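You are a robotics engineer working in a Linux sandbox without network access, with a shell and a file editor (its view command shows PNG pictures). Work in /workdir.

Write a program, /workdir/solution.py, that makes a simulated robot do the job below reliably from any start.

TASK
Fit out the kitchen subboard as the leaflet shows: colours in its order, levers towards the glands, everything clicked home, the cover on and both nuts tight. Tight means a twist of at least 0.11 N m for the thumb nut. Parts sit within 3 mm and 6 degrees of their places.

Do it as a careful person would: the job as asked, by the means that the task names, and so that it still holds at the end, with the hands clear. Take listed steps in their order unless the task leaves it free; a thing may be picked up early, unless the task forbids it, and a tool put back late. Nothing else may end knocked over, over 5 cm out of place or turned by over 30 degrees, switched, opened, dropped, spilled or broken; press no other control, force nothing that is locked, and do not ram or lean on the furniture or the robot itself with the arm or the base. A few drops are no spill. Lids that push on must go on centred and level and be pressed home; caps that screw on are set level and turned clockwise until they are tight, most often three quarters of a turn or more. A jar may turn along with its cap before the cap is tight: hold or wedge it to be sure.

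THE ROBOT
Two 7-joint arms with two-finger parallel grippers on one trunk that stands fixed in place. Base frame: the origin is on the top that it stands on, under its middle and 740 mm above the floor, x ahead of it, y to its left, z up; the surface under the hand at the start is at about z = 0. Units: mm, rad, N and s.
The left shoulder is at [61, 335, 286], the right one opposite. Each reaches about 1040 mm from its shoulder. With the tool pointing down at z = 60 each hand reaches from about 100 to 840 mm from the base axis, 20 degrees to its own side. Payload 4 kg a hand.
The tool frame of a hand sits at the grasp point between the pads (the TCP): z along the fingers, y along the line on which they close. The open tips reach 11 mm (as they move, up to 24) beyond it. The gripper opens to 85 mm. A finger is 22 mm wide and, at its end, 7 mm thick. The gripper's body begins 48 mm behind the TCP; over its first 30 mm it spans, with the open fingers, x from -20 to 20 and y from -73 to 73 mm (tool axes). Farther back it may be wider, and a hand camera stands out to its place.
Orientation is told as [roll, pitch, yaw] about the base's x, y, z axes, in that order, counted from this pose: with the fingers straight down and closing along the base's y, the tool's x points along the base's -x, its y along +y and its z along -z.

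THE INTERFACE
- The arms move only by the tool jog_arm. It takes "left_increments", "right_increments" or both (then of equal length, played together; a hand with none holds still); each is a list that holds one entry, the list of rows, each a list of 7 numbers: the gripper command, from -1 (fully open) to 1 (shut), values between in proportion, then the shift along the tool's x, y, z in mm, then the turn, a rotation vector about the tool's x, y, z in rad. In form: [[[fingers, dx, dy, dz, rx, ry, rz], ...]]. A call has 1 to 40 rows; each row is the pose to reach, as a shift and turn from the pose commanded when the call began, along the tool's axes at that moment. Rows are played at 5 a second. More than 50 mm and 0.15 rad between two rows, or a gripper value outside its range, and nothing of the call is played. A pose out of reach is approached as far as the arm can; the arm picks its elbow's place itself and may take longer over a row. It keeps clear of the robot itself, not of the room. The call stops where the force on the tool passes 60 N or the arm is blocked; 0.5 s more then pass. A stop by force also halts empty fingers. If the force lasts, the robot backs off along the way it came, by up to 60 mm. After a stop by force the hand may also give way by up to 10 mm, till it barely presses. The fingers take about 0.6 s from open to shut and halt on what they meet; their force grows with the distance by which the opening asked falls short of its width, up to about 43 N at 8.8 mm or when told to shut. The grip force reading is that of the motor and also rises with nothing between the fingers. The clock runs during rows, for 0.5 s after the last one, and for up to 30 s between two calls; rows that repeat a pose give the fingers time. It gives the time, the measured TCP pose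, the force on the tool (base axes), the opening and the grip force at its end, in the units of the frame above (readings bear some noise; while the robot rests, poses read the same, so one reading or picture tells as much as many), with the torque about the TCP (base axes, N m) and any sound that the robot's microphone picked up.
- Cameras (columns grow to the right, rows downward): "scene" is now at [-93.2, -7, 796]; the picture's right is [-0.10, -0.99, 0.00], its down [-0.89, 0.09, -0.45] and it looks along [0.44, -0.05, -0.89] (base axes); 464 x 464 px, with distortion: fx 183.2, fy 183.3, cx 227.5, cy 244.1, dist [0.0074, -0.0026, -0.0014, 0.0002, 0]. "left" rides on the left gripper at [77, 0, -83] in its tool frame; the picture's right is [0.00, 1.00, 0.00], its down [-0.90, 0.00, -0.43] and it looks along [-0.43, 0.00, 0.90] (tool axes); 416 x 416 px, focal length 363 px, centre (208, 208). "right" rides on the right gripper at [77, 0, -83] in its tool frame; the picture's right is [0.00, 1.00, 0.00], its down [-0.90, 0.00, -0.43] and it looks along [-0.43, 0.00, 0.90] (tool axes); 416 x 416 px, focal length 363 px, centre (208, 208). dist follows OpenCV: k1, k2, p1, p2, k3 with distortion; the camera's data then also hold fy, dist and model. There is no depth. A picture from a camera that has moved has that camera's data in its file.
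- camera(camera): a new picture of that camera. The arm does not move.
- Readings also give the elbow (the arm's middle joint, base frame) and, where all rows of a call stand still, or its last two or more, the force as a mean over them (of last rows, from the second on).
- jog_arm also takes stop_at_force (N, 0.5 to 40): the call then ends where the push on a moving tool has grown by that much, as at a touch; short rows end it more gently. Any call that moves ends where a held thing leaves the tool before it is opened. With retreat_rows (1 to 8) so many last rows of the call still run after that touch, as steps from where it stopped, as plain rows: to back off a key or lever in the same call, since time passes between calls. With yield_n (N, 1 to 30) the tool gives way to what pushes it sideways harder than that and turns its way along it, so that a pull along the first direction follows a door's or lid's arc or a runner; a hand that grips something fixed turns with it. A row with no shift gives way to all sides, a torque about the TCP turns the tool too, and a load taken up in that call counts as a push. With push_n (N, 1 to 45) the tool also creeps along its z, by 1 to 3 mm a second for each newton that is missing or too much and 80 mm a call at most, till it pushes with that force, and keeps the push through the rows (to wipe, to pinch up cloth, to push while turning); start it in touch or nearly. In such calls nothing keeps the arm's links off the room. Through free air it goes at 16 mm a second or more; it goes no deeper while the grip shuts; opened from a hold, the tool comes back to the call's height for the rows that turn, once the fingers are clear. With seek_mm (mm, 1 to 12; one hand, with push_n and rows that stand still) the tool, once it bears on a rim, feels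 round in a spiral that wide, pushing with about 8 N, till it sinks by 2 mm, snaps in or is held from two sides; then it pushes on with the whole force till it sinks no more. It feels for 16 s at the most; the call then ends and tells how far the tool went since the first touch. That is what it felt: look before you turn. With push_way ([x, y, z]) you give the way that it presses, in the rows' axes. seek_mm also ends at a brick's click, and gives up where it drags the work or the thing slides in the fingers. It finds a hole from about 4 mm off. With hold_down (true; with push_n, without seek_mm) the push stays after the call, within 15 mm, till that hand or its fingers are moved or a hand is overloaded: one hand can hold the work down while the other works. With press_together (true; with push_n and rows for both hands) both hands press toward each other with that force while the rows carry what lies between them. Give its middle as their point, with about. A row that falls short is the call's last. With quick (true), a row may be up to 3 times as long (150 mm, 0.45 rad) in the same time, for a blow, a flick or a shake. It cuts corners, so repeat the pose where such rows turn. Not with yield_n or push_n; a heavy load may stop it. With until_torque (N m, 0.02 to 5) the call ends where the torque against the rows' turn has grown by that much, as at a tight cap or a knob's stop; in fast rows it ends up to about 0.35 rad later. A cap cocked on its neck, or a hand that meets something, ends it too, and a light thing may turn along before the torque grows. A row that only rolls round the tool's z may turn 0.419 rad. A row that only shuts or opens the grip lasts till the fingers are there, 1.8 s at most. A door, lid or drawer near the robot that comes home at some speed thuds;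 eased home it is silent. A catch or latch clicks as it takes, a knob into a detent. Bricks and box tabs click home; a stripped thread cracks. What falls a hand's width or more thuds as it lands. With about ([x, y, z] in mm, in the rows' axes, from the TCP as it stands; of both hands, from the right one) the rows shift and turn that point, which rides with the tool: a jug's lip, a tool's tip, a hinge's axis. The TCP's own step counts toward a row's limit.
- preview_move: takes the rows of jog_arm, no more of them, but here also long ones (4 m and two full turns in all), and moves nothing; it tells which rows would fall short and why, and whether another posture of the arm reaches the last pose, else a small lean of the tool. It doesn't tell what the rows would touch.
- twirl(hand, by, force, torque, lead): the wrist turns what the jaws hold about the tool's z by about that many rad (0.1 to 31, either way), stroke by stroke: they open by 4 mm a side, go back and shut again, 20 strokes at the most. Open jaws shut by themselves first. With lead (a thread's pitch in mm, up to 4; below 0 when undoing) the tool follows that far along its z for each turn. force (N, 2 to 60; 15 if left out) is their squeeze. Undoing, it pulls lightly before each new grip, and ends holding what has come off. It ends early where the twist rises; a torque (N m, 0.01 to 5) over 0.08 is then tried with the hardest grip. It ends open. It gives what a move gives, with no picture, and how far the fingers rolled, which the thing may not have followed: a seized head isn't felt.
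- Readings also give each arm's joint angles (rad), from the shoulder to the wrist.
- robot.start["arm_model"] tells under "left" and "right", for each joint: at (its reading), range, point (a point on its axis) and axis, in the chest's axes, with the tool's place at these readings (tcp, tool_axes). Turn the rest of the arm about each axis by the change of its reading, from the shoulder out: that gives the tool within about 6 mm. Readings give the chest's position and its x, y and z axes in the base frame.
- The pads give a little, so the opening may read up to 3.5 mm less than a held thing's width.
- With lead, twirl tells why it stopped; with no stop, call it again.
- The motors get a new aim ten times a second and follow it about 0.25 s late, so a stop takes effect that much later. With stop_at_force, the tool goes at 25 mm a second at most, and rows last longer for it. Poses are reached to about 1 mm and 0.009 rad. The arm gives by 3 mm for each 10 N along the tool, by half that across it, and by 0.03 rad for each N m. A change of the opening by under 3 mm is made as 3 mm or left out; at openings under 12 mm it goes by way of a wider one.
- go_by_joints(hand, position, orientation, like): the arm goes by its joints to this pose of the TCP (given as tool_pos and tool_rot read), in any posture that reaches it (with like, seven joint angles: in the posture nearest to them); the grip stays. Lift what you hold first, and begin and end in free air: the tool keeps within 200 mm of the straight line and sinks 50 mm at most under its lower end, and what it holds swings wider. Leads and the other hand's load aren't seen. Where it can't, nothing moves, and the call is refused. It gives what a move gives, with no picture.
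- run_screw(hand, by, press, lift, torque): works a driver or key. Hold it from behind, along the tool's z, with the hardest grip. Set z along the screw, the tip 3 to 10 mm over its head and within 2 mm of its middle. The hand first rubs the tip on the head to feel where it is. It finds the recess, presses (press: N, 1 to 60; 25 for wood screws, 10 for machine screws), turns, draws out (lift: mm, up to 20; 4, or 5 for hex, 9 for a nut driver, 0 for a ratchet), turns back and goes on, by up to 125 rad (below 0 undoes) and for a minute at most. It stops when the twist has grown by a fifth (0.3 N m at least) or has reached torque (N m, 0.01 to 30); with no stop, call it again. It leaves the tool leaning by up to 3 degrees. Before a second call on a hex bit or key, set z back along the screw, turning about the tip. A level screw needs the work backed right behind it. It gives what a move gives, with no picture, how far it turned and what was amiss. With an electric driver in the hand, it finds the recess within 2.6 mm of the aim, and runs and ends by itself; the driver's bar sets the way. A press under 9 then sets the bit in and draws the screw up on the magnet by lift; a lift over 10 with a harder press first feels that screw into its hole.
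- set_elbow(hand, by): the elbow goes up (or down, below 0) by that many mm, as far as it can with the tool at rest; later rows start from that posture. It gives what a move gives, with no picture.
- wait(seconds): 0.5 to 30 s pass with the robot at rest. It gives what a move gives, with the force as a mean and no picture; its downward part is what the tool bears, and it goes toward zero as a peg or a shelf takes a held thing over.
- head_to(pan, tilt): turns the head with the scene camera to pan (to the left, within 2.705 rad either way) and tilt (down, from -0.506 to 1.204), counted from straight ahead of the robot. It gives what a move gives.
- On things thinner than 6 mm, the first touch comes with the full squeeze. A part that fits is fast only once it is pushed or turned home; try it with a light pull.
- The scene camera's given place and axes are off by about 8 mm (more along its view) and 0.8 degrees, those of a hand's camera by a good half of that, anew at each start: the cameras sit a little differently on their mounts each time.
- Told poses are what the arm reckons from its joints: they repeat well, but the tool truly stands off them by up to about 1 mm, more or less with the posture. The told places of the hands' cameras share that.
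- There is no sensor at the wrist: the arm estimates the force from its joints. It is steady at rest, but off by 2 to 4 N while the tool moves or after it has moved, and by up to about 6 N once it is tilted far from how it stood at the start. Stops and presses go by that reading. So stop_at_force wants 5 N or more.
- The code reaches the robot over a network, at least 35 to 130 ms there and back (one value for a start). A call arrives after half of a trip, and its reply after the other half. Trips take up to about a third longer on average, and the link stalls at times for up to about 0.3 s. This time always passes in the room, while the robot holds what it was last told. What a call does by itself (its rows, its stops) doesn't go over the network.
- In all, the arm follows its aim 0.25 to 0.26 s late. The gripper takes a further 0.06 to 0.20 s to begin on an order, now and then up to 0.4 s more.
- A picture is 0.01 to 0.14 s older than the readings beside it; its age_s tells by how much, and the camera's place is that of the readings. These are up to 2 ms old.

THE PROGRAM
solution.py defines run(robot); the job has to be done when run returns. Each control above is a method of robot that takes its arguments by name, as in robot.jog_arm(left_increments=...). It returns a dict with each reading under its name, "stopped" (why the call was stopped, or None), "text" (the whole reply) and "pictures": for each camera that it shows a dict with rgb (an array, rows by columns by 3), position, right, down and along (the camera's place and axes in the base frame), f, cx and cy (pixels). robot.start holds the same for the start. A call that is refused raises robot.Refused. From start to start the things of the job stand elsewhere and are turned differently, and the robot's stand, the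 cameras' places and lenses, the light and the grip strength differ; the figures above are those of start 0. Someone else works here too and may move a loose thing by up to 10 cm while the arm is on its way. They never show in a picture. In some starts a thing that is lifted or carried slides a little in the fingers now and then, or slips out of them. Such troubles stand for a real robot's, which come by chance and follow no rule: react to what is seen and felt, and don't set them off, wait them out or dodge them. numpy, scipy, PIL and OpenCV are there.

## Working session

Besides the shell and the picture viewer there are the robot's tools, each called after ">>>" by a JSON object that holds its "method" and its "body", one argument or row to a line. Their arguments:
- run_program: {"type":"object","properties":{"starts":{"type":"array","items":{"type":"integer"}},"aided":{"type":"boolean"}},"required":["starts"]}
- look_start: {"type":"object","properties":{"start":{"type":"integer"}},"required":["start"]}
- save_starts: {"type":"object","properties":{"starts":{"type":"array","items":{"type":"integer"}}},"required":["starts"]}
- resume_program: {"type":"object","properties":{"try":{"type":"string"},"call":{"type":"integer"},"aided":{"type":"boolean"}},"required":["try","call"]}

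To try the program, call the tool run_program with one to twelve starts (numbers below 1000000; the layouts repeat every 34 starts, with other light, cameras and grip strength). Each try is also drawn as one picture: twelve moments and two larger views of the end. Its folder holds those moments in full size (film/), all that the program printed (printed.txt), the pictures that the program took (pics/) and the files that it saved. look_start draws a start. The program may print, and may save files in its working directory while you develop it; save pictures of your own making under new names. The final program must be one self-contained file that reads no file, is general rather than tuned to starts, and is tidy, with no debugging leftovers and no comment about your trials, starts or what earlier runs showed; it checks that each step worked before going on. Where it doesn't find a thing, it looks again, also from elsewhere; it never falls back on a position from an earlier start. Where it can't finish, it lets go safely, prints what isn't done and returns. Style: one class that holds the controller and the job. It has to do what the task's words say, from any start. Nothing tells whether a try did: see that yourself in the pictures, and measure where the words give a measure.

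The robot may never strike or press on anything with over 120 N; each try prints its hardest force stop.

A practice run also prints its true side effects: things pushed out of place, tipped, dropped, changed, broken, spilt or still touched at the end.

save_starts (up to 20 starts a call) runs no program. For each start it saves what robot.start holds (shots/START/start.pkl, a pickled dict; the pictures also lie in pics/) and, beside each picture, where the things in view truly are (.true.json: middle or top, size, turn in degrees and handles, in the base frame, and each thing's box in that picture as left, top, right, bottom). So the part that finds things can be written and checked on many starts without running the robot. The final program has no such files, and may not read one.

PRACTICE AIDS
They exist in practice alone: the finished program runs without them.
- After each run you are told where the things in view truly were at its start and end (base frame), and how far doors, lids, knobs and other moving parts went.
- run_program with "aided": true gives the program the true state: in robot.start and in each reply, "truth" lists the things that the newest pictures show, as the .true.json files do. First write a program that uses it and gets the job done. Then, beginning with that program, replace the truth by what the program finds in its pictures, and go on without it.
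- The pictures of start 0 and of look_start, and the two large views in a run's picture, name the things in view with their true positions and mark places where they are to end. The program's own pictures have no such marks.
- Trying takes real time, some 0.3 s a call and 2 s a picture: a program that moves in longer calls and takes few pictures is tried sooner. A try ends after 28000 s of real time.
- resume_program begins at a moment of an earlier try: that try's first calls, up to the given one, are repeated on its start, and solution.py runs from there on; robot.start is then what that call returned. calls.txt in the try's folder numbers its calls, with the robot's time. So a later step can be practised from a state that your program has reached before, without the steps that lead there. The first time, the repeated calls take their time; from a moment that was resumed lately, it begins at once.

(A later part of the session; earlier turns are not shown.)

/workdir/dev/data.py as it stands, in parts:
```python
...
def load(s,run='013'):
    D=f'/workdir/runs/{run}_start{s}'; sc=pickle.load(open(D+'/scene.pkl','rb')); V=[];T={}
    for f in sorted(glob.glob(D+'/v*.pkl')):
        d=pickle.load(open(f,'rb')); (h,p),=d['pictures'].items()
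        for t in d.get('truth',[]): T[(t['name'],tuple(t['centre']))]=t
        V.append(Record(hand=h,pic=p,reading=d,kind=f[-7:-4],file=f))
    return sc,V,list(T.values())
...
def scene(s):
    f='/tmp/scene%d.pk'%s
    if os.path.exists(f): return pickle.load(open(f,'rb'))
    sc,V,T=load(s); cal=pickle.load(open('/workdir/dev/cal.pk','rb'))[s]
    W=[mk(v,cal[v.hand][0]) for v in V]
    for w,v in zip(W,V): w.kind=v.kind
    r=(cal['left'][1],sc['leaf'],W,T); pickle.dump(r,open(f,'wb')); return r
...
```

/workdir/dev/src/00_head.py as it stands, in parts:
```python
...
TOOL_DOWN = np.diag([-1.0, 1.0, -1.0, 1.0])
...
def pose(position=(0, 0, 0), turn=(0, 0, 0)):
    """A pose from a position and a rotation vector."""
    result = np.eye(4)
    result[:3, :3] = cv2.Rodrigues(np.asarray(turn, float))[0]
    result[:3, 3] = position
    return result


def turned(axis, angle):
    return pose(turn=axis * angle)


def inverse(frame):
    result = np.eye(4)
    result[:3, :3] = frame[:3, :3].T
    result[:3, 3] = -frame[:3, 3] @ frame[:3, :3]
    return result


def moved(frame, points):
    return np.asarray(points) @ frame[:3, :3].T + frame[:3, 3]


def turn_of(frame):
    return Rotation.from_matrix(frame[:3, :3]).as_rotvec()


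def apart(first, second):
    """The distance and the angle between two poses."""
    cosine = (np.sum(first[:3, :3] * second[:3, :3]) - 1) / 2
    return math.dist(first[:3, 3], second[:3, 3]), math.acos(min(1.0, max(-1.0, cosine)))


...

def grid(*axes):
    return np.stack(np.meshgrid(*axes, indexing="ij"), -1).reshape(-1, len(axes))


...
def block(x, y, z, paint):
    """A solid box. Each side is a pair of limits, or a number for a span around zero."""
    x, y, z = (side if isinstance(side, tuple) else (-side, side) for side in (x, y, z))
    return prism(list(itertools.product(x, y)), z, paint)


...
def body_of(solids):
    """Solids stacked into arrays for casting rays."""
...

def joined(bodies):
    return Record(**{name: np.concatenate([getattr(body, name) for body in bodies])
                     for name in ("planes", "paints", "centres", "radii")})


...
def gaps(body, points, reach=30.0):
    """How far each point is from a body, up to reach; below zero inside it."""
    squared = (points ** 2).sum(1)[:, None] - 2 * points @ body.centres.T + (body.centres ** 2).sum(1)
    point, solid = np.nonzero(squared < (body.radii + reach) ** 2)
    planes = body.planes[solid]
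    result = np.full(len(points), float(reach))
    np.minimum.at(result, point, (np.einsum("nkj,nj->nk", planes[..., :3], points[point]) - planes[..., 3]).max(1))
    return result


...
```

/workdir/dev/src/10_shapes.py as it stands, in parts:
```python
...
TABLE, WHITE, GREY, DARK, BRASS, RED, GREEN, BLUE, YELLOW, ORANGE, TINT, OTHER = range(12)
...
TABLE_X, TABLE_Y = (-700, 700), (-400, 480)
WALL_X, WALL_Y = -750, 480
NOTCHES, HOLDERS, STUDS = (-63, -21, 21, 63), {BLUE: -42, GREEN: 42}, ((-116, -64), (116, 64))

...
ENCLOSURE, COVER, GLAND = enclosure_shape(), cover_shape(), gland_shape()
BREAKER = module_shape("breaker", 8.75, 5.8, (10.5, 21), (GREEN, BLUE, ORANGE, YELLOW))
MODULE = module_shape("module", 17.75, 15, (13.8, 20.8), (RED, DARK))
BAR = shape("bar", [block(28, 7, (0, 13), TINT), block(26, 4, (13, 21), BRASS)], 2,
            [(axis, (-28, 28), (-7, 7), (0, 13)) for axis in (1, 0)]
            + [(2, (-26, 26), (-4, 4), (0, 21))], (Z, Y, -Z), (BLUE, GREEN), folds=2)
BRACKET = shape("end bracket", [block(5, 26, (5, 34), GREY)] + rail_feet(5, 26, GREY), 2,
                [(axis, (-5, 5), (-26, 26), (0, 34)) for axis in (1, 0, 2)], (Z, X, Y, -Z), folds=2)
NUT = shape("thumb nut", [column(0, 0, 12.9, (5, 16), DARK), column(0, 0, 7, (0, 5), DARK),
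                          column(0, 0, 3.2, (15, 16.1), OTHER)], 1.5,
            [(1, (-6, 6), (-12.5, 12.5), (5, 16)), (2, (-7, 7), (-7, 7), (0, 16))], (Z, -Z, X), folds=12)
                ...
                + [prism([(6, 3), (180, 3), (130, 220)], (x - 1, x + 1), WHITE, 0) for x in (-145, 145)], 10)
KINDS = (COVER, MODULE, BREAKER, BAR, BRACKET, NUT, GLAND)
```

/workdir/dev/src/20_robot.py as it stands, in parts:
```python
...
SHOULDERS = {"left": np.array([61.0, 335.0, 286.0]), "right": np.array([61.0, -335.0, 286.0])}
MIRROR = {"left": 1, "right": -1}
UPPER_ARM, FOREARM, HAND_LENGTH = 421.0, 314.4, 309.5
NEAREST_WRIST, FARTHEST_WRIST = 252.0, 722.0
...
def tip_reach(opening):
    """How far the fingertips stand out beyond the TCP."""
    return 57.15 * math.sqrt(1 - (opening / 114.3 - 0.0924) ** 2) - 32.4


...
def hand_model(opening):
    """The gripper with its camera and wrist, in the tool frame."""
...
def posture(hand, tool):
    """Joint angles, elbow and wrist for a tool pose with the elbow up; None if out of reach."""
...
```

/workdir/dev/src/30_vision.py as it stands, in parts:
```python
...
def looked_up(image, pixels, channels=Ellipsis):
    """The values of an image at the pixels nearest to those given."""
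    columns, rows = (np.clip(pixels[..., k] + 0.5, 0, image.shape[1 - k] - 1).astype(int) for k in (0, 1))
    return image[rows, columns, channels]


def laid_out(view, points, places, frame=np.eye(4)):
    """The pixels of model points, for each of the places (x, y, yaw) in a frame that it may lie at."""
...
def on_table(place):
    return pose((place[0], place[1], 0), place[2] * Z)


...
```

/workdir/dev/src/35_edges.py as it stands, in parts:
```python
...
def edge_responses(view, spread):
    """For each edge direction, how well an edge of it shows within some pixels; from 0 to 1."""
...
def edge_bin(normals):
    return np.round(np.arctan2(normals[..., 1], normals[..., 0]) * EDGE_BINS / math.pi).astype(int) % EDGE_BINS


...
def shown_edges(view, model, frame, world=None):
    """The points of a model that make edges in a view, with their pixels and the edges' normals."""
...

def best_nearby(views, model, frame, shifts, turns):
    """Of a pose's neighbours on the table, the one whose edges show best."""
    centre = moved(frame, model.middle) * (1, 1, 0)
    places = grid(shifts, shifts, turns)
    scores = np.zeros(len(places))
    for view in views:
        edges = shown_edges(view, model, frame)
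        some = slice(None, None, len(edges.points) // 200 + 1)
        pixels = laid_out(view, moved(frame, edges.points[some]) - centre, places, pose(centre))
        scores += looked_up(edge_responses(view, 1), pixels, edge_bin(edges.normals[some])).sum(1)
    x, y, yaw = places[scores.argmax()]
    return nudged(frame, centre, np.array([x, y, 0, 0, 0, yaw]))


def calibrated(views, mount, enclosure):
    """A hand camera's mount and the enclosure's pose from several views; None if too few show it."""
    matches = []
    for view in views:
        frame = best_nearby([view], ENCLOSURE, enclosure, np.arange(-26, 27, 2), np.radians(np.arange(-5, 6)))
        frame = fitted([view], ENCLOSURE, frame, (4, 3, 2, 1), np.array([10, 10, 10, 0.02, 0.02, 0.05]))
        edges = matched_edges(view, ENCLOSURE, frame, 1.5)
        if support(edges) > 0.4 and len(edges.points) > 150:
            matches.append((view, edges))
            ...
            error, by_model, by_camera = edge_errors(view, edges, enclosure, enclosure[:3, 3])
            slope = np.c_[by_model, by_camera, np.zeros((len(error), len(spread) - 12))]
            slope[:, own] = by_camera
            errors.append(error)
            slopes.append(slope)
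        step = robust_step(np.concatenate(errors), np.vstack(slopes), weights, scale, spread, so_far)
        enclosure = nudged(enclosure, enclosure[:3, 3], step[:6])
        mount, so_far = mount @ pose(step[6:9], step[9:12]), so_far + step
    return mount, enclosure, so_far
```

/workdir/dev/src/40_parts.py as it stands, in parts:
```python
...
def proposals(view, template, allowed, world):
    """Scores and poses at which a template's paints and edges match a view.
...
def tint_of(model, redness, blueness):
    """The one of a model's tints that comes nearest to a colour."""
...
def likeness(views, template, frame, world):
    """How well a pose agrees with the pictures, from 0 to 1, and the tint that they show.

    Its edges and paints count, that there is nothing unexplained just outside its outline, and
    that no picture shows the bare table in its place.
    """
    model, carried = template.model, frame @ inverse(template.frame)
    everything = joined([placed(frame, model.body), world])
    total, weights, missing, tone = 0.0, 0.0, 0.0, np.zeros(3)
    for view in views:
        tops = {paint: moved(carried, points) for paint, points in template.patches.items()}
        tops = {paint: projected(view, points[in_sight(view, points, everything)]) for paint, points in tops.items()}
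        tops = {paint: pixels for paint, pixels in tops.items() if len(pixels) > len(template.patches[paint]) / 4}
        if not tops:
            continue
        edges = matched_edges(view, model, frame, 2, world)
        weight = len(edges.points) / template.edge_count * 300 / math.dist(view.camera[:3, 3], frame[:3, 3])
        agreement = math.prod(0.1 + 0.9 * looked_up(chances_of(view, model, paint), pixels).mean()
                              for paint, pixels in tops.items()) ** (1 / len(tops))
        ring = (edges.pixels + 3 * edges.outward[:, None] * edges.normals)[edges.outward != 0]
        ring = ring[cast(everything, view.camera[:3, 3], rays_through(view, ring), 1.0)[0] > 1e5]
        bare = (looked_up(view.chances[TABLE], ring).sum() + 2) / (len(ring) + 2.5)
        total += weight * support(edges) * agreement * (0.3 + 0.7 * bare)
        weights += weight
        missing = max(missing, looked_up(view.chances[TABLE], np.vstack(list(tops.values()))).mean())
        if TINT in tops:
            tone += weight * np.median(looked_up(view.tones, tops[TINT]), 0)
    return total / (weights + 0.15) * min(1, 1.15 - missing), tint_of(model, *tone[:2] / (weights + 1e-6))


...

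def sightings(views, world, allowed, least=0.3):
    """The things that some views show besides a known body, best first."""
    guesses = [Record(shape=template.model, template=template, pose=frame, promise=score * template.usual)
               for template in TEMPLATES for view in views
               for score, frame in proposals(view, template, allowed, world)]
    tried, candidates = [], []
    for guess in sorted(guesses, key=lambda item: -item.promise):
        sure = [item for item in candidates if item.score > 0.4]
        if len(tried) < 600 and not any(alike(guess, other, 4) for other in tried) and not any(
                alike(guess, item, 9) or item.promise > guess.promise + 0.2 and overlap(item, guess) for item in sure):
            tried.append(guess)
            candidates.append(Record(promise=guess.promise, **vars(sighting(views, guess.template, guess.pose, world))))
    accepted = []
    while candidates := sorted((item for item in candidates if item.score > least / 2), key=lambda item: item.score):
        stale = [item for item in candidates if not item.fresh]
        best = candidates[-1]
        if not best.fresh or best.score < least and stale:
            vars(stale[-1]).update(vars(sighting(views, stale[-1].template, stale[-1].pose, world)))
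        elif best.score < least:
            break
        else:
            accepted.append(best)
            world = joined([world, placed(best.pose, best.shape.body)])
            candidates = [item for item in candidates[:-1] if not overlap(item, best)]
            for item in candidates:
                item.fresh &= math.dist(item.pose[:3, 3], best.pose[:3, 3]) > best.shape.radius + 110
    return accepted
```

View /workdir/start0/pics/000_scene.png

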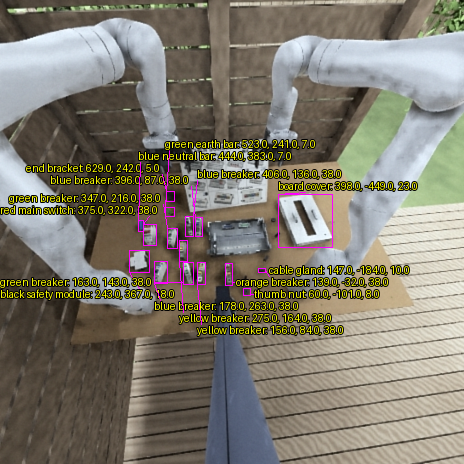

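```bash
cd /workdir; export OMP_NUM_THREADS=1; ls runs; python -c "
import pickle,numpy as np
np.set_printoptions(precision=3,suppress=True,linewidth=170)
d=pickle.load(open('shots/0/start.pkl','rb'))
print(d.keys())
m=d['arm_model']
for h in m:
    print(h, m[h].keys() if isinstance(m[h],dict) else type(m[h]))
    print(m[h])
"; cat dev/base.py | head -80
```

```text
002_start1
003_start0
004_start0
005_start0
006_start0
007_start0
008_start0
009_start0
010_start0
011_start0
012_start0
012_start1
012_start3
012_start5
013_start1
013_start10
013_start12
013_start13
013_start15
013_start17
013_start18
013_start2
013_start5
013_start6
013_start8
013_start9
dict_keys(['stopped', 'text', 'clock', 'left_tool_pos', 'left_tool_rot', 'left_wrist_force', 'left_ft_torque', 'left_gripper_width', 'left_grip_force', 'left_joint angles', 'left_elbow', 'right_tool_pos', 'right_tool_rot', 'right_wrist_force', 'right_ft_torque', 'right_gripper_width', 'right_grip_force', 'right_joint angles', 'right_elbow', 'chest position', 'chest axes', 'head pan, tilt', 'pictures', 'arm_model'])
left dict_keys(['at', 'range', 'point', 'axis', 'slides', 'tcp', 'tool_axes'])
{'at': [0.11537, 0.33824, -0.53233, 1.40569, 0.17069, 1.44356, 2.49669], 'range': [[-3.05433, 3.05433], [-2.19911, 2.19911], [-3.05433, 3.05433], [0.03491, 2.53073], [-3.05433, 3.05433], [-2.04204, 2.04204], [-3.05433, 3.05433]], 'point': [[60.0, 330.0, -128.3], [60.6, 335.3, 0.0], [130.7, 333.6, 198.5], [196.4, 320.5, 398.0], [358.0, 191.2, 372.6], [441.8, 127.9, 359.2], [441.7, 127.8, 191.7]], 'axis': [[0.0, 0.0, -1.0], [0.1152, 0.9933, 0.0], [0.3296, -0.0382, 0.9434], [0.5749, 0.8007, -0.1684], [0.7929, -0.596, -0.127], [0.6008, 0.7994, 0.0], [-0.0001, 0.0001, -1.0]], 'slides': [False, False, False, False, False, False, False],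 'tcp': [441.7, 127.8, 49.7], 'tool_axes': [[-1.0, -0.0003, 0.0001], [-0.0003, 1.0, 0.0001], [-0.0001, 0.0001, -1.0]]}
right dict_keys(['at', 'range', 'point', 'axis', 'slides', 'tcp', 'tool_axes'])
{'at': [-0.36041, 0.49672, -0.93515, 1.47253, 0.40108, 1.37427, 2.54818], 'range': [[-3.05433, 3.05433], [-2.19911, 2.19911], [-3.05433, 3.05433], [0.03491, 2.53073], [-3.05433, 3.05433], [-2.04204, 2.04204], [-3.05433, 3.05433]], 'point': [[60.0, -330.0, -128.3], [58.1, -335.0, 0.0], [149.7, -376.4, 185.0], [240.6, -406.6, 372.4], [407.0, -286.9, 334.2], [493.0, -228.5, 313.5], [492.8, -228.3, 146.0]], 'axis': [[0.0, 0.0, 1.0], [0.3527, 0.9357, 0.0], [-0.4459, 0.1681, -0.8792], [-0.4525, 0.8051, 0.3834], [-0.8123, -0.5496, 0.1952], [-0.5603, 0.8283, 0.0005], [0.0003, -0.0004, 1.0]], 'slides': [False, False, False, False, False, False, False], 'tcp': [492.8, -228.3, 4.0], 'tool_axes': [[-1.0, -0.0013, 0.0003], [-0.0013, 1.0, 0.0004], [-0.0003, 0.0004, -1.0]]}
import numpy as np, cv2, json, pickle
from scipy.spatial.transform import Rotation as Rot
np.set_printoptions(precision=3,suppress=True,linewidth=200)
R0=np.diag([-1.,1.,-1.])
def rpy2R(r): return Rot.from_euler('xyz',r).as_matrix()@R0
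def R2rpy(R): return Rot.from_matrix(R@R0).as_euler('xyz')
def Rz(a): return Rot.from_euler('z',a).as_matrix()
def Ry(a): return Rot.from_euler('y',a).as_matrix()
def Rx(a): return Rot.from_euler('x',a).as_matrix()
def rv(w): return cv2.Rodrigues(np.asarray(w,float))[0]
def lg(R): return Rot.from_matrix(R).as_rotvec()
CAMP=np.array([77.,0,-83]); CAMR=np.array([[0,1,0],[-.9028,0,-.43],[-.43,0,.9028]]).T
def lookat(target,dist,az,off):
    """tool pose so that the camera looks at target; az: heading of view, off: angle from vertical"""
    R=Rz(az)@Ry(0.4445-off)@R0
    al=R@CAMR[:,2]
    return np.array(target,float)-dist*al-R@CAMP,R
class Kin:
    def __init__(s,start,h):
        m=start['arm_model'][h]; C=np.array(start['chest axes']).T; c=np.array(start['chest position'])
        s.q0=np.array(m['at']); s.lim=np.array(m['range']); s.P=np.array(m['point'])@C.T+c; s.A=np.array(m['axis'])@C.T
        s.A/=np.linalg.norm(s.A,axis=1)[:,None]
        s.t=C@np.array(m['tcp'])+c; s.R=Rot.from_matrix(C@np.array(m['tool_axes']).T).as_matrix()
    def fk(s,q):
        R=np.eye(3);t=np.zeros(3);P=[];A=[]
        for i in range(7):
            P.append(R@s.P[i]+t);A.append(R@s.A[i])
            Ri=rv(s.A[i]*(q[i]-s.q0[i])); t=t+R@(s.P[i]-Ri@s.P[i]); R=R@Ri
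        return R@s.t+t,R@s.R,np.array(P),np.array(A)
    def ik(s,p,R,q,n=80):
        q=np.array(q,float); lo,hi=s.lim[:,0]+.15,s.lim[:,1]-.15
        for _ in range(n):
            t,Rt,P,A=s.fk(q)
            e=np.r_[(p-t)/300,cv2.Rodrigues(R@Rt.T)[0].ravel()]
            if np.abs(e).max()<1e-3: return q
            J=np.vstack([np.cross(A,t-P).T/300,A.T])
            d=J.T@np.linalg.solve(J@J.T+1e-3*np.eye(6),e)
            d*=min(1,.4/np.abs(d).max()); q=np.clip(q+d,lo,hi)
        return None
    def posture(s,p,R):
        best=None
        b=s.P[0]; az=np.arctan2(p[1]-b[1],p[0]-b[0]); sg=s.A[0][2]
        for q7 in (-2,0,2):
          for q3 in (0,-.6,.6):
            q=s.ik(p,R,[np.clip(sg*az,-2.8,2.8),.4,q3,1.6,0,1.1,q7])
            if q is None: continue
            m=np.minimum(q-s.lim[:,0],s.lim[:,1]-q)
            c=np.sum(np.maximum(0,.6-m)**2)*5-s.fk(q)[2][3][2]/300
            if best is None or c<best[0]: best=(c,q)
        return None if best is None else best[1]
class Ex:
    def __init__(s,robot):
        s.r=robot; s.last=robot.start; s.n=0
        s.g={h:(-1 if robot.start[h+'_gripper_width']>80 else 1) for h in('left','right')}
        st=robot.start
        if 'arm_model' not in st: st=pickle.load(open('/workdir/shots/0/start.pkl','rb'))
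        s.k={h:Kin(st,h) for h in s.g}
    def pose(s,h): return np.array(s.last[h+'_tool_pos'],float), rpy2R(s.last[h+'_tool_rot'])
    def rep(s,w,h,p,R):
        p1,R1=s.pose(h)
        print(w,h,np.round(p,1),'err',np.round(p1-p,1),round(float(np.linalg.norm(lg(R1.T@R))),3),s.last['stopped'],'t',s.last['clock'],'F',s.last[h+'_wrist_force'],'w',s.last[h+'_gripper_width'],s.last[h+'_grip_force'],{k:v for k,v in s.last.items() if 'sound' in k or 'hear' in k})
    def go(s,h,p,R,g=None,step=45,rstep=.14,hold=1,**kw):
        if g is not None: s.g[h]=g
        p0,Ra=s.pose(h); p=np.array(p,float)
        d=Ra.T@(p-p0); w=lg(Ra.T@R)
        n=max(1,int(np.ceil(max(np.linalg.norm(d)/step,np.linalg.norm(w)/rstep))))
        rows=[[s.g[h],*(d*k/n),*(w*k/n)] for k in range(1,n+1)]
        rows=[[float(x) for x in r] for r in rows+rows[-1:]*hold]
        s.last=s.r.jog_arm(**{h+'_increments':[rows]},**kw)
        s.rep('go',h,p,R)
        return s.last
    def jgo(s,h,p,R):
        p=np.array(p,float); q=s.k[h].posture(p,R)
        if q is None: print('no ik',p); return None
        try: s.last=s.r.go_by_joints(hand=h,position=[float(x) for x in p],orientation=[float(x) for x in R2rpy(R)],like=[float(x) for x in q])
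        except s.r.Refused as e: print('refused',p,e); return None
        s.rep('jgo',h,p,R); print('    q',q,np.array(s.last[h+'_joint angles']))
        return s.last
    def pic(s,c,name):
        r=s.r.camera(camera=c)
```

```bash
cd /workdir/dev; export OMP_NUM_THREADS=1; (timeout 560 python t_all.py 1 2 5 6 8 9 > /tmp/ta1.txt 2>&1 &) ; timeout 560 python t_all.py 10 12 13 15 17 18 > /tmp/ta2.txt 2>&1; sleep 20; cat /tmp/ta1.txt /tmp/ta2.txt | cut -c1-600
```

```text
start 1 19 2 41
   bar6y:0.68? bar7y:0.67? break7:0.62 break8:0.61 break6:0.61 break6:0.59 break7:0.56 break9:0.55 break8:0.50 cover:0.67 end bx:0.55 gland:0.67 gland:0.55 gland:0.52 gland:0.44 modul5x:0.73 modul3x:0.51 thumb:0.54? thumb:0.52?
   missed [('blue breaker', [424.0, 121.0, 38.0])]
start 2 20 2 44
   bar6y:0.65? bar7y:0.48 break8:0.60 break7:0.54 break6:0.52 break9:0.52 break6:0.51 break8:0.51 break7:0.45 cover:0.63 end bx:0.58 end b:0.21?[207. 244.  17.] gland:0.58 gland:0.53 gland:0.52 gland:0.46 modul3x:0.71 modul5x:0.65 thumb:0.55? thumb:0.49?
   missed [('blue breaker', [192.0, 251.0, 38.0])]
start 5 22 2 46
   bar6y:0.63? bar7y:0.62 break7:0.64 break6:0.62 break8:0.60 break7:0.60 break8:0.59 break7:0.58 break9:0.57 break6:0.54 cover:0.73 end bx:0.62 end by:0.23?[ 405. -377.   26.] gland:0.71 gland:0.66 gland:0.64 gland:0.62 modul5x:0.68 modul3x:0.67 thumb:0.59? thumb:0.48? thumb:0.20?[267.  46.   8.]
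   missed []
start 6 19 2 46
   bar6y:0.58 bar7y:0.54 break7:0.55 break7:0.55 break7:0.52 break9:0.51 break6:0.51 break8:0.51 break6:0.51 break8:0.48 cover:0.63 end bx:0.60 gland:0.53 gland:0.50 gland:0.50 gland:0.49 modul5x:0.65 thumb:0.52? thumb:0.46
   missed [('black safety module', [415.0, 240.0, 18.0])]
start 8 24 2 44
   bar6y:0.63 bar7y:0.55 break8:0.57 break8:0.56 break7:0.52 break7:0.52 break7:0.50 break9:0.49 break6:0.49 break6:0.48 cover:0.58 end bx:0.63 end b:0.24?[420. 114.  17.] gland:0.58 gland:0.57 gland:0.52 gland:0.51 gland:0.25?[381. 340.  10.] glandy:0.22?[264. 347.   5.] gland:0.22?[336. 341.  10.] modul5x:0.63 modul3x:0.60 thumb:0.61 thumb:0.53?
   missed []
start 9 20 2 41
   bar7y:0.79 bar6y:0.68 break8:0.64 break7:0.64 break6:0.64 break9:0.57 break6:0.49 break8:0.48 break7:0.44 break7:0.41 cover:0.57 end bx:0.62 gland:0.55[1.8] gland:0.54 gland:0.51 gland:0.42 modul3x:0.70 modul5x:0.69 thumb:0.50? thumb:0.45?
   missed []
start 10 19 3 45
   bar6y:0.51? bar7y:0.50? break6:0.54 break7:0.54 break6:0.53 break7:0.53 break9:0.52 break7:0.51 break8:0.48 break9y:0.21?[97. 65. 43.] cover:0.56 end bx:0.57 gland:0.60 gland:0.51 gland:0.50 modul5x:0.58 modul3x:0.57 thumb:0.51? thumb:0.42?
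   missed [('cable gland', [-34.0, 69.0, 10.0]), ('yellow breaker', [65.0, 78.0, 38.0])]
start 12 24 2 46
   bar6y:0.61 bar7y:0.59 break6:0.66 break7:0.62 break8:0.61 break6:0.60 break9:0.59 break8:0.58 break7:0.57 break7:0.54 cover:0.50 end bx:0.54[1.8] end b:0.23?[534. 525.  17.] gland:0.61 gland:0.56 gland:0.54 gland:0.50 gland:0.31?[360. 440.  10.] gland:0.29?[271. 440.  10.] gland:0.27?[387. 440.  10.] modul3x:0.72 modul5x:0.68 thumb:0.53 thumb:0.45
   missed []
start 13 20 2 49
   bar6y:0.70 bar7y:0.66 break6:0.60 break7:0.60 break8:0.60 break7:0.59 break6:0.58 break8:0.55 break9:0.55 break7:0.55 cover:0.69 end bx:0.62 gland:0.65 gland:0.61 gland:0.57 gland:0.45[4.3] modul5x:0.67 modul3x:0.67 thumb:0.57 thumb:0.56
   missed []
start 15 21 2 47
   bar6y:0.60? bar7y:0.51? break7:0.57 break6:0.54 break7:0.54 break7:0.53 break8:0.51 break8:0.51 break6:0.51 break9:0.48 cover:0.58 end bx:0.56 gland:0.66 gland:0.64 gland:0.59 gland:0.55 glandx:0.22?[264.  41.  14.] modul5x:0.63 modul3x:0.58 thumb:0.59? thumb:0.50?
   missed []
start 17 20 2 44
   bar6y:0.62? bar7y:0.54? break7:0.53 break6:0.52 break7:0.51 break8:0.49 break8:0.48 break9:0.48 break7:0.47 break6:0.47 cover:0.64 end bx:0.48 gland:0.53 gland:0.46 gland:0.45 gland:0.44 modul5x:0.60 modul3x:0.53 thumb:0.48? thumb:0.48?
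   missed []
start 18 20 2 40
   bar6y:0.71 bar7y:0.64 break8:0.65 break7:0.61 break6:0.56 break7:0.54 break8:0.52 break6:0.51 break9:0.49 break7:0.46 cover:0.55 end bx:0.62 gland:0.55 gland:0.54 gland:0.39[ 90. -82.  10.] gland:0.38[ 435. -117.   10.] modul5x:0.66 modul3x:0.43 thumb:0.46? thumb:0.44?
   missed []
```

```bash
cd /workdir; grep -n "push_n\|twirl" dev/e*.py | cut -c1-260; tail -30 runs/005_start0/printed.txt | cut -c1-260; python - <<'E'
import pickle,numpy as np,math
for s in (1,2,5,6,8,9,10,12,13,15,17,18):
    enc,leaf,A=pickle.load(open(f'/workdir/dev/layout{s}.pk','rb'))
    inv=np.linalg.inv(enc); P=np.array([(inv@a[2])[:2,3] for a in A if a[3]>.35])
    c=[inv@a[2] for a in A if a[0]=='cover'][0]; l=inv@leaf
    print(s,enc[:2,3].round(),round(math.degrees(math.atan2(enc[1,0],enc[0,0]))),P.min(0).round(),P.max(0).round(),'cover',c[:2,3].round(),round(math.degrees(math.atan2(c[1,0],c[0,0]))),'leaf',l[:2,3].round())
E
```

```text
dev/e1.py:11:        J(h,[[1,0,0,0,0,0,0]]*5,push_n=f)
dev/e1.py:30:        J(h,[[1,0,0,0,0,0,0]]*5,push_n=f); TR('cover')
dev/e2.py:10:        r=robot.twirl(hand=h,by=6,force=15,torque=t,lead=1.0); T(r,h)
jgo right [ 398.  -337.9  242.6] err [ 0.4 -0.1  0.3] 0.002 None t 174.3 F [-0.5, -0.7, -0.8] w 85.1 0.1 {}
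    q [0.208 0.157 0.097 1.925 0.17  1.085 1.378] [0.183 0.159 0.07  1.922 0.175 1.089 1.375]
go right [ 398.  -337.9  242.6] err [-0.5 -0.2 -0.7] 0.002 None t 175.5 F [0.1, -1.0, -0.9] w 85.1 0.0 {}
jgo right [ 449.  -449.   263.9] err [ 0.3 -0.7  0.4] 0.003 None t 179.4 F [0.8, -0.1, -0.4] w 85.1 0.0 {}
    q [-0.311  0.215  0.014  1.764 -0.038  1.072  0.342] [-0.279  0.218  0.054  1.759 -0.047  1.079  0.351]
go right [ 449.  -449.   263.9] err [-0.8  0.8  0.1] 0.006 None t 180.6 F [0.4, -0.8, -0.8] w 85.1 0.1 {}
jgo right [ 373. -400.  230.] err [ 0.4 -0.4  0.3] 0.003 None t 190.6 F [0.8, -0.3, -0.4] w 85.1 0.0 {}
    q [ 0.144  0.007  0.416  2.142 -0.064  0.834 -2.831] [ 0.014  0.01   0.284  2.136 -0.063  0.836 -2.827]
go right [ 373.  -400.   129.7] err [-0.7  0.4 -0.2] 0.005 None t 192.2 F [0.0, -0.5, 0.8] w 85.1 0.0 {}
go right [ 372.3 -399.6  230. ] err [-0.5 -0.6  0.5] 0.002 None t 193.8 F [0.8, 0.1, 0.0] w 85.1 0.1 {}
jgo right [ 398. -375.  230.] err [0.  0.1 0.1] 0.002 None t 206.9 F [-0.4, -0.3, -1.2] w 85.1 0.0 {}
    q [0.087 0.167 0.083 1.958 0.179 1.025 1.473] [0.068 0.166 0.061 1.958 0.183 1.025 1.466]
go right [ 398.  -375.   129.7] err [-0.6 -0.  -0.3] 0.002 None t 208.6 F [0.1, -0.3, -0.7] w 85.1 0.1 {}
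go right [ 397.4 -375.   230. ] err [ 0.8 -0.4  0.4] 0.003 None t 210.1 F [0.6, -1.3, -0.8] w 85.1 0.1 {}
no ik [ 256.808 -420.     230.   ]
jgo right [139.   -7.2 230. ] err [ 0.2  0.5 -0.6] 0.003 None t 222.2 F [-0.8, 0.4, -0.7] w 85.1 0.1 {}
    q [ 2.124  0.609  1.173  1.708 -0.349  1.499 -2.428] [ 2.119  0.611  1.169  1.705 -0.351  1.501 -2.424]
go right [139.   -7.2 149.5] err [ 0.5 -1.   0.5] 0.006 None t 223.6 F [-0.6, 0.2, -0.6] w 85.1 0.2 {}
go right [139.5  -8.2 230. ] err [0.1 0.9 0.2] 0.004 None t 225.0 F [0.6, -0.8, -1.4] w 85.1 0.1 {}
jgo right [139.  -71.6 230. ] err [ 0.3  0.2 -0.3] 0.003 None t 229.6 F [-0.3, 1.4, -0.9] w 85.1 0.0 {}
    q [ 0.782 -0.158 -0.311  2.299 -0.234  0.78  -2.517] [ 0.747 -0.155 -0.337  2.295 -0.244  0.785 -2.503]
go right [139.  -71.6 144.8] err [ 0.1 -0.3  0.3] 0.004 None t 231.1 F [1.9, -0.7, 0.1] w 85.1 0.1 {}
go right [139.1 -71.9 230. ] err [-0.3  0.4  0.1] 0.003 None t 232.5 F [2.3, 0.4, -0.6] w 85.1 0.1 {}
jgo right [154.3 -47.3 230. ] err [0.4 0.2 0.1] 0.002 None t 234.9 F [1.9, -0.9, -1.0] w 85.1 0.0 {}
    q [ 0.798  0.068 -0.39   2.071 -0.057  0.978 -1.941] [ 0.785  0.068 -0.401  2.07  -0.058  0.977 -1.939]
go right [154.3 -47.3 150.2] err [-0.5 -1.2  0.1] 0.001 None t 236.3 F [0.6, 0.1, -0.2] w 85.1 0.0 {}
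go right [153.8 -48.5 230. ] err [-0.3  0.8 -0.4] 0.002 None t 237.6 F [-0.9, -0.1, -2.0] w 85.1 0.1 {}
jgo right [160.7 -32.  230. ] err [ 0.6 -0.4  0.2] 0.0 None t 240.7 F [0.4, -0.6, 0.1] w 85.1 0.0 {}
    q [ 1.019  0.138 -0.169  1.985 -0.058  1.05  -1.157] [ 0.965  0.14  -0.229  1.984 -0.049  1.051 -1.166]
go right [160.7 -32.  150.2] err [-1.  -0.2 -0. ] 0.001 None t 242.1 F [-0.9, -0.8, -0.1] w 85.1 0.0 {}
1 [ 327. -100.] -90 [-455. -288.] [355. 325.] cover [355. -36.] -114 leaf [ 63. 159.]
2 [327. -99.] -90 [-469. -269.] [429. 156.] cover [429. -89.] 108 leaf [-40. 190.]
5 [ 327. -100.] -90 [-541. -221.] [422. 259.] cover [422. 121.] -161 leaf [-88. 123.]
6 [ 327. -300.] -90 [-469. -238.] [453. 241.] cover [453.   3.] -105 leaf [ 90. 158.]
8 [327. 201.] -90 [-481. -305.] [405. 302.] cover [405.  57.] -120 leaf [-86. 126.]
9 [ 327. -299.] -90 [-430. -254.] [419. 348.] cover [419. -68.] 130 leaf [ 47. 181.]
10 [ 277. -150.] -90 [-506. -202.] [411. 208.] cover [411. -45.] 134 leaf [-53. 143.]
12 [327. 299.] -90 [-457. -258.] [349. 226.] cover [349. -44.] 105 leaf [-20. 171.]
13 [327. 300.] -90 [-459. -254.] [416. 218.] cover [416. -68.] 166 leaf [-42. 191.]
15 [ 327. -100.] -90 [-492. -221.] [370. 235.] cover [370.   1.] 169 leaf [ 29. 195.]
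17 [373. 193.] -135 [-532. -269.] [337. 191.] cover [337. 191.] -104 leaf [-109.  173.]
18 [ 327. -101.] -90 [-487. -243.] [385. 287.] cover [385. -12.] -163 leaf [ -5. 186.]
```

```bash
cd /workdir/dev; mkdir -p old; cp -r src old/src1; python - <<'E'
import re
p='src/20_robot.py'; s=open(p).read()
i=s.index('def posture(')
s=s[:i]+'''def postures(hand, tools):
    """Joint angles with the elbow up for tool poses, and how far they are within the arm's limits."""
    wrists = tools[:, :3, 3] - HAND_LENGTH * tools[:, :3, 2] - SHOULDERS[hand]
    span, bearing = np.linalg.norm(wrists, axis=1), np.arctan2(wrists[:, 1], wrists[:, 0])
    bend = np.arccos(np.clip((span ** 2 - UPPER_ARM ** 2 - FOREARM ** 2) / (2 * UPPER_ARM * FOREARM), -1, 1))
    slope = np.arccos(wrists[:, 2] / span)
    lean = slope - np.arctan2(FOREARM * np.sin(bend), UPPER_ARM + FOREARM * np.cos(bend))
    forearms = Rotation.from_euler("ZY", np.c_[bearing, lean + bend]).as_matrix()
    local = forearms.transpose(0, 2, 1) @ tools[:, :3, :3]
    swing, pitch = np.arctan2(local[:, 1, 2], local[:, 0, 2]), np.arccos(np.clip(local[:, 2, 2], -1, 1))
    roll = np.arctan2(-local[:, 2, 1], local[:, 2, 0])
    play = np.min([2.85 - abs(bearing), 1.9 - abs(swing), pitch - 0.2, 1.9 - pitch, 2.8 - abs(roll)], 0)
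    ease = np.min([span - NEAREST_WRIST, FARTHEST_WRIST - span, 150 * play], 0)
    side = MIRROR[hand]
    return np.c_[-side * bearing, lean, 0 * lean, bend, side * swing, pitch, side * roll], ease


def reachable(hand, tools):
    return postures(hand, np.array(tools))[1].min() > 0


def chain_of(model, chest):
    """An arm's joints and tool in the base frame, from the robot's own model of it."""
    tool = pose(model["tcp"])
    tool[:3, :3] = Rotation.from_matrix(np.transpose(model["tool_axes"])).as_matrix()
    return Record(at=np.array(model["at"]), points=moved(chest, model["point"]), tool=chest @ tool,
                  axes=np.array(model["axis"]) @ chest[:3, :3].T)


def limbs(chain, angles):
    """The shoulder, the elbow, the wrist and the tool's pose for some joint angles."""
    frame, joints = np.eye(4), []
    for point, axis, change in zip(chain.points, chain.axes, angles - chain.at):
        joints.append(moved(frame, point))
        frame = frame @ pose(point, axis * change) @ pose(-point)
    return joints[1], joints[3], joints[5], frame @ chain.tool


def drawn_in(hand, bearing, yaw=None, radius=280, height=340):
    """An upright tool pose close to the shoulder; with no yaw, the camera faces outward."""
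    position = SHOULDERS[hand] * (1, 1, 0) + (radius * math.cos(bearing), radius * math.sin(bearing), height)
    return pose(position, Z * (bearing + math.pi if yaw is None else yaw)) @ TOOL_DOWN


def bearing_of(hand, tool):
    """The direction of a tool's wrist from the shoulder, and the tool's yaw."""
    dx, dy, _ = tool[:3, 3] - HAND_LENGTH * tool[:3, 2] - SHOULDERS[hand]
    return math.atan2(dy, dx), math.atan2(-tool[0, 1], tool[1, 1])


'''
open(p,'w').write(s)

p='src/00_head.py'; s=open(p).read()
s=s.replace('''def joined(bodies):''','''def grown(body, margin):
    return Record(planes=body.planes + (0, 0, 0, margin), paints=body.paints, centres=body.centres,
                  radii=body.radii + 2 * margin)


def joined(bodies):''')
s=s.replace('''def grid(*axes):''','''def between(start, end, step, angle_step=0.14):
    """Poses on the straight way from one pose to another, without the first."""
    distance, angle = apart(start, end)
    count = max(1, math.ceil(max(distance / step, angle / angle_step)))
    shift, turn = (end - start)[:3, 3], turn_of(inverse(start) @ end)
    return [pose(share * shift) @ start @ pose(turn=share * turn) for share in np.arange(1, count + 1) / count]


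def grid(*axes):''')
s=s.replace('''    result = np.full(len(points), float(reach))
    np.minimum.at(result, point, (np.einsum("nkj,nj->nk", planes[..., :3], points[point]) - planes[..., 3]).max(1))''','''    beyond = np.einsum("nkj,nj->nk", planes[..., :3], points[point]) - planes[..., 3]
    result = np.full(len(points), float(reach))
    np.minimum.at(result, point, beyond.max(1))''')
open(p,'w').write(s)

p='src/10_shapes.py'; s=open(p).read()
s=s.replace("WALL_X, WALL_Y = -750, 480\n","")
s=s.replace('''KINDS = (COVER, MODULE, BREAKER, BAR, BRACKET, NUT, GLAND)
''','''KINDS = (COVER, MODULE, BREAKER, BAR, BRACKET, NUT, GLAND)
WALLS = body_of([block((-800, -750), 1500, (-100, 1500), OTHER), block(1500, (480, 530), (-100, 1500), OTHER)])
TABLE_TOP = body_of([block(1500, 1500, (-200, 0), TABLE)])


def leaflet_steps():
    """The parts in the leaflet's order, each with its seat in the enclosure's frame.

    entry: how far over its seat a part is still clear. aside: how far to the right it comes down.
    early: how far over its seat it may first bear when it is in line. force: what takes it home.
    """
    def step(model, tint, place, entry, early, force, aside=0.0):
        return Record(shape=model, tint=tint, seat=pose(place), entry=entry, early=early, force=force, aside=aside)

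    steps = [step(BAR, tint, (x, 62, 18), 7, 1.5, 45) for tint, x in HOLDERS.items()]
    steps += [step(GLAND, None, (x, -88.5, 10), 23, 2, 25) for x in NOTCHES]
    row = [(MODULE, RED, 36), (MODULE, DARK, 36)]
    row += [(BREAKER, tint, 18) for tint in (GREEN, GREEN, BLUE, BLUE, BLUE, ORANGE, YELLOW, YELLOW)]
    left = -108
    for model, tint, width in row + [(BRACKET, None, 10.5)]:
        steps.append(step(model, tint, (left + width / 2, 0, 6.5), 8, 2, 45, aside=3))
        left += width
    steps.append(step(COVER, None, (0, 0, 30), 19, 1, 20))
    return steps + [step(NUT, None, (x, y, 62.5), 12, 5.5, 5) for x, y in STUDS]
''')
open(p,'w').write(s)

p='src/40_parts.py'; s=open(p).read()
s=s.replace('''    return total / (weights + 0.15) * min(1, 1.15 - missing), tint_of(model, *tone[:2] / (weights + 1e-6))''',
'''    tint = tint_of(model, *np.median(tones, 0)[:2]) if tones else None
    return total / (weights + 0.15) * min(1, 1.15 - missing), tint''')
s=s.replace("total, weights, missing, tone = 0.0, 0.0, 0.0, np.zeros(3)","total, weights, missing, tones = 0.0, 0.0, 0.0, []")
s=s.replace("tone += weight * np.median(looked_up(view.tones, tops[TINT]), 0)","tones.extend(looked_up(view.tones, tops[TINT]))")
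s=s.replace('''def sightings(views, world, allowed, least=0.3):
    """The things that some views show besides a known body, best first."""
    guesses = [Record(shape=template.model, template=template, pose=frame, promise=score * template.usual)
               for template in TEMPLATES for view in views
               for score, frame in proposals(view, template, allowed, world)]
''','''def sightings(views, world, allowed, expected, least=0.33):
    """The things that the last of some views shows besides a known body, best first."""
    guesses = [Record(shape=thing.shape, template=thing.template, pose=thing.pose, promise=0.9) for thing in expected]
    guesses += [Record(shape=template.model, template=template, pose=frame, promise=score * template.usual)
                for template in TEMPLATES for score, frame in proposals(views[-1], template, allowed, world)]
''').replace("len(tried) < 600","len(tried) < 150")
open(p,'w').write(s)

p='src/35_edges.py'; s=open(p).read()
s=s.replace("return mount, enclosure, so_far","return mount, enclosure")
i=s.index('def best_nearby'); j=s.index('def calibrated')
s=s[:i]+'''def best_nearby(views, model, frame, shifts, turns, axes=np.eye(3), world=None):
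    """Of a pose's neighbours in the plane of the first two axes, the one whose edges show best."""
    plane = pose(moved(frame, model.middle))
    plane[:3, :3] = axes
    places = grid(shifts, shifts, turns)
    scores = np.zeros(len(places))
    for view in views:
        edges = shown_edges(view, model, frame, world)
        some = slice(None, None, len(edges.points) // 200 + 1)
        pixels = laid_out(view, moved(inverse(plane) @ frame, edges.points[some]), places, plane)
        scores += looked_up(edge_responses(view, 1), pixels, edge_bin(edges.normals[some])).sum(1)
    return plane @ on_table(places[scores.argmax()]) @ inverse(plane) @ frame


'''+s[j:]
open(p,'w').write(s)
E
cat > src/45_grasps.py <<'E'
# ---------------------------------------------------------------------------------------- grasps

HOVER_HEIGHT, TRAVEL_HEIGHT = 105.0, 90.0
MOST_TILT, MOST_SEATING_TILT = math.radians(64), math.radians(31)


def grasps_of(model):
    """All ways to pinch a model: tool poses in its frame, the widths held, and costs for poor holds."""
    angles = np.radians(np.r_[np.arange(0, 360, 7.5), grid([0, 90, 180, 270], [-3, 3]).sum(1)])
    offsets, depths = grid((0, -4.5, 4.5, -8, 8, -14, 14, -20, 20), (6, 7.5, 10, 13, 16.5, 22, 30)).T
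    poses, widths, costs = [], [], []
    for (axis, limits), angle in itertools.product(model.grips, angles):
        sides, centre, closing = np.ptp(limits, axis=1), limits.mean(1), np.eye(3)[axis]
        width, tip = sides[axis], tip_reach(sides[axis])
        frame = pose(centre)
        frame[:3, :3] = np.roll(np.eye(3), axis - 1, 0)
        frame = frame @ turned(Y, angle)
        shares = [[0] if k == axis else np.linspace(-0.475, 0.475, 20) for k in range(3)]
        across, _, along = (grid(*shares) * sides @ frame[:3, :3]).T
        under = abs(across - offsets[:, None]) < 11
        ends = np.where(under, along, 1000).min(1) + depths
        touched = under & (along < ends[:, None]) & (along > ends[:, None] - 37)
        areas = touched.mean(1) * sides.prod() / width
        tools = frame @ np.array([pose((offset, 0, end - tip)) for offset, end in zip(offsets, ends)])
        probes = np.vstack([grid((-11, 0, 11), (-width / 2 - 5, width / 2 + 5), [tip]), grid((-20, 0, 20), [0], [-48])])
        probes = probes @ tools[:, :3, :3].transpose(0, 2, 1) + tools[:, None, :3, 3]
        clear = gaps(model.body, probes.reshape(-1, 3), 3).reshape(len(tools), -1).min(1) > 1.4
        lever = abs(touched @ across / (touched.sum(1) + 1e-6) - (model.middle - centre) @ frame[:3, 0])
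        cost = 900 / (areas + 1) + 0.12 * lever + 0.25 * abs(offsets) + 0.06 * width
        good = clear & (areas > 45)
        for turn, flip in itertools.product(model.symmetries[:(model.folds + 1) // 2], (0, math.pi)):
            poses.append(turn @ tools[good] @ turned(Z, flip))
            widths.append(np.full(good.sum(), round(width)))
            costs.append(cost[good])
    return Record(poses=np.concatenate(poses), widths=np.concatenate(widths), costs=np.concatenate(costs))


GRASPS = {model.name: grasps_of(model) for model in KINDS}


def some_of(grasps, index):
    return Record(**{name: values[index] for name, values in vars(grasps).items()})


def tilts_over_table(frame, grasps):
    """How far the tool leans in each grasp of a thing; infinite where the hand would meet the table."""
    tools = frame @ grasps.poses
    tilts = np.arccos(np.clip(-tools[:, 2, 2], -1, 1))
    for width in np.unique(grasps.widths):
        some = np.nonzero((grasps.widths == width) & (tilts < MOST_TILT))[0]
        lowest = (tools[some, 2, :3] @ hand_model(int(width)).sparse.T).min(1) + tools[some, 2, 3]
        tilts[some[lowest < 2]] = np.inf
    return np.where(tilts < MOST_TILT, tilts, np.inf)


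def way_out(start, back, points):
    """Poses that lead a hand back along its fingers, and then up till all its points may hover."""
    behind = start @ pose(-back * Z)
    return [start, behind, pose(max(HOVER_HEIGHT - moved(behind, points)[:, 2].min(), 0) * Z) @ behind]


def clearance(scene, tools, opening, load=None):
    """The least gap between a scene and a hand at some poses; below zero if it or its load touches."""
    hand, least = hand_model(round(opening)), 6.0
    for tool in tools:
        least = min(least, gaps(scene.body, moved(tool, hand.points), 6).min())
        if least > 0:
            local = moved(inverse(tool), scene.points)
            near = (abs(local[:, :2]) < 110).all(1) & (local[:, 2] < 35)
            least = min(least, (gaps(hand.body, local[near], 12) - scene.margins[near]).min(initial=6))
        if least > 0 and load is not None and gaps(scene.body, moved(tool, load), 1).min() < -2:
            least = -1
        if least <= 0:
            break
    return least


def clear_way(hand, scene, ways, opening, load=None):
    """The first of some ways that an arm can follow without touching, and the gap along it."""
    for way in ways:
        tools = way[:1] + [tool for leg in zip(way, way[1:]) for tool in between(*leg, 24)]
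        if reachable(hand, tools) and (gap := clearance(scene, tools, opening, load)) > 0:
            return way, gap
    return None, 0


def access(hand, scene, model, frame, grasp, width, step=None):
    """How a hand gets to and from a thing's pose, empty and loaded; None if it can't.

    With a step, the pose is that step's seat.
    """
    tool, load = frame @ grasp, moved(inverse(grasp), model.outline)
    if clearance(scene, [tool], width) <= 0:
        return None
    if gaps(model.body, moved(grasp, hand_model(round(width) + 5).points), 2).min() < 1.2:
        return None
    points = np.vstack([hand_model(round(width)).sparse, load])
    if step:
        entry = pose(step.aside * frame[:3, 0] * np.sign(frame[:3, 0] @ scene.rail) + step.entry * Z) @ tool
        loaded, gap = clear_way(hand, scene, [[tool] + way_out(entry, 0, points)], width)
    else:
        ways = (way_out(pose(6 * Z) @ tool, back, points) for back in (0, 45, 110))
        loaded, gap = clear_way(hand, scene, ways, width, load)
    for spare, cost in ((7, 0),) if step else ((16, 0), (11, 1), (7.5, 3)):
        ways = (way_out(tool, back, hand_model(round(width)).sparse) for back in (45, 110))
        empty, room = clear_way(hand, scene, ways, width + spare) if loaded else (None, 0)
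        if empty:
            return Record(frame=frame, tool=tool, opening=width + spare, empty=empty, loaded=loaded,
                          cost=cost + 6 * math.exp(-min(gap, room) / 1.5))
    return None


E
export OMP_NUM_THREADS=1; mv src/50_motion.py old/; python - <<'E'
import time;t=time.time()
from data import *
print(time.time()-t,{k:len(g.costs) for k,g in GRASPS.items()},len(hand_model(45).points),len(hand_model(45).sparse),len(ENCLOSURE.outline))
print(np.linalg.det(np.roll(np.eye(3),-1,0)),np.roll(np.eye(3),-1,0)[:,1],np.roll(np.eye(3),1,0)[:,1])
for m in KINDS:
    g=GRASPS[m.name];t=tilts_over_table(np.eye(4),g);c=g.costs+14*t**2
    for k in np.argsort(c)[:40:8]: print(m.name,g.widths[k],g.poses[k][:3,3],round(t[k],2),round(c[k],1))
E
```

```text
1.9019372463226318 {'cover': 7072, 'module': 23178, 'breaker': 22830, 'bar': 15960, 'end bracket': 18000, 'thumb nut': 49872, 'gland': 15888} 800 408 2048
1.0 [1. 0. 0.] [0. 0. 1.]
cover 10 [ -0.   -52.2   40.41] 0.0 3.5
cover 10 [  0.51 -52.2   48.92] 0.05 3.6
cover 10 [ -0.09 -52.2   40.93] 0.05 3.6
cover 10 [ 1.36 52.2  49.59] 0.13 4.0
cover 10 [ -0.32 -52.2   41.66] 0.13 4.0
module 36 [ 0.    0.   41.27] 0.0 3.3
module 36 [ 0.    0.77 41.78] 0.05 3.6
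module 36 [ 0.    2.29 61.43] 0.13 3.8
module 36 [ 0.   -1.29 68.63] 0.05 4.0
module 36 [ 0.   -1.19 49.77] 0.05 4.1
breaker 18 [ 0.    0.   42.54] 0.0 2.2
breaker 18 [ 0.    0.84 43.05] 0.05 2.5
breaker 18 [ 0.    2.46 62.69] 0.13 2.7
breaker 18 [ 0.   -1.36 69.9 ] 0.05 3.0
breaker 18 [ 0.   -1.26 51.04] 0.05 3.1
bar 14 [-0.   0.  27.4] 0.0 4.7
bar 14 [-2.89  0.   28.44] 0.13 5.6
bar 14 [ 4.5  0.  27.4] 0.0 6.5
bar 14 [-3.39  0.   27.82] 0.05 6.8
bar 14 [-3.21  0.   30.91] 0.13 7.3
end bracket 10 [ 0.   0.  27.9] 0.0 2.0
end bracket 10 [ 0.    1.6  29.18] 0.13 2.2
end bracket 10 [ 0.   -2.65 37.11] 0.13 2.8
end bracket 10 [ 0.   -1.31 41.96] 0.05 3.1
end bracket 10 [ 0.    3.37 42.57] 0.13 3.4
thumb nut 25 [-0.   -0.   27.02] 0.0 8.3
thumb nut 25 [-0.    0.   27.02] 0.0 8.3
thumb nut 25 [-0.76 -0.44 27.29] 0.05 8.3
thumb nut 25 [ 0.88  0.   27.29] 0.05 8.3
thumb nut 25 [ 0.    0.88 27.29] 0.05 8.3
gland 11 [-0.    0.   27.75] 0.0 3.0
gland 11 [-2.51  0.   29.06] 0.13 3.6
gland 11 [ 2.97  0.   32.53] 0.13 4.3
gland 11 [-0.    0.   34.25] 0.0 4.7
gland 11 [-1.3   0.   34.75] 0.05 4.7
```

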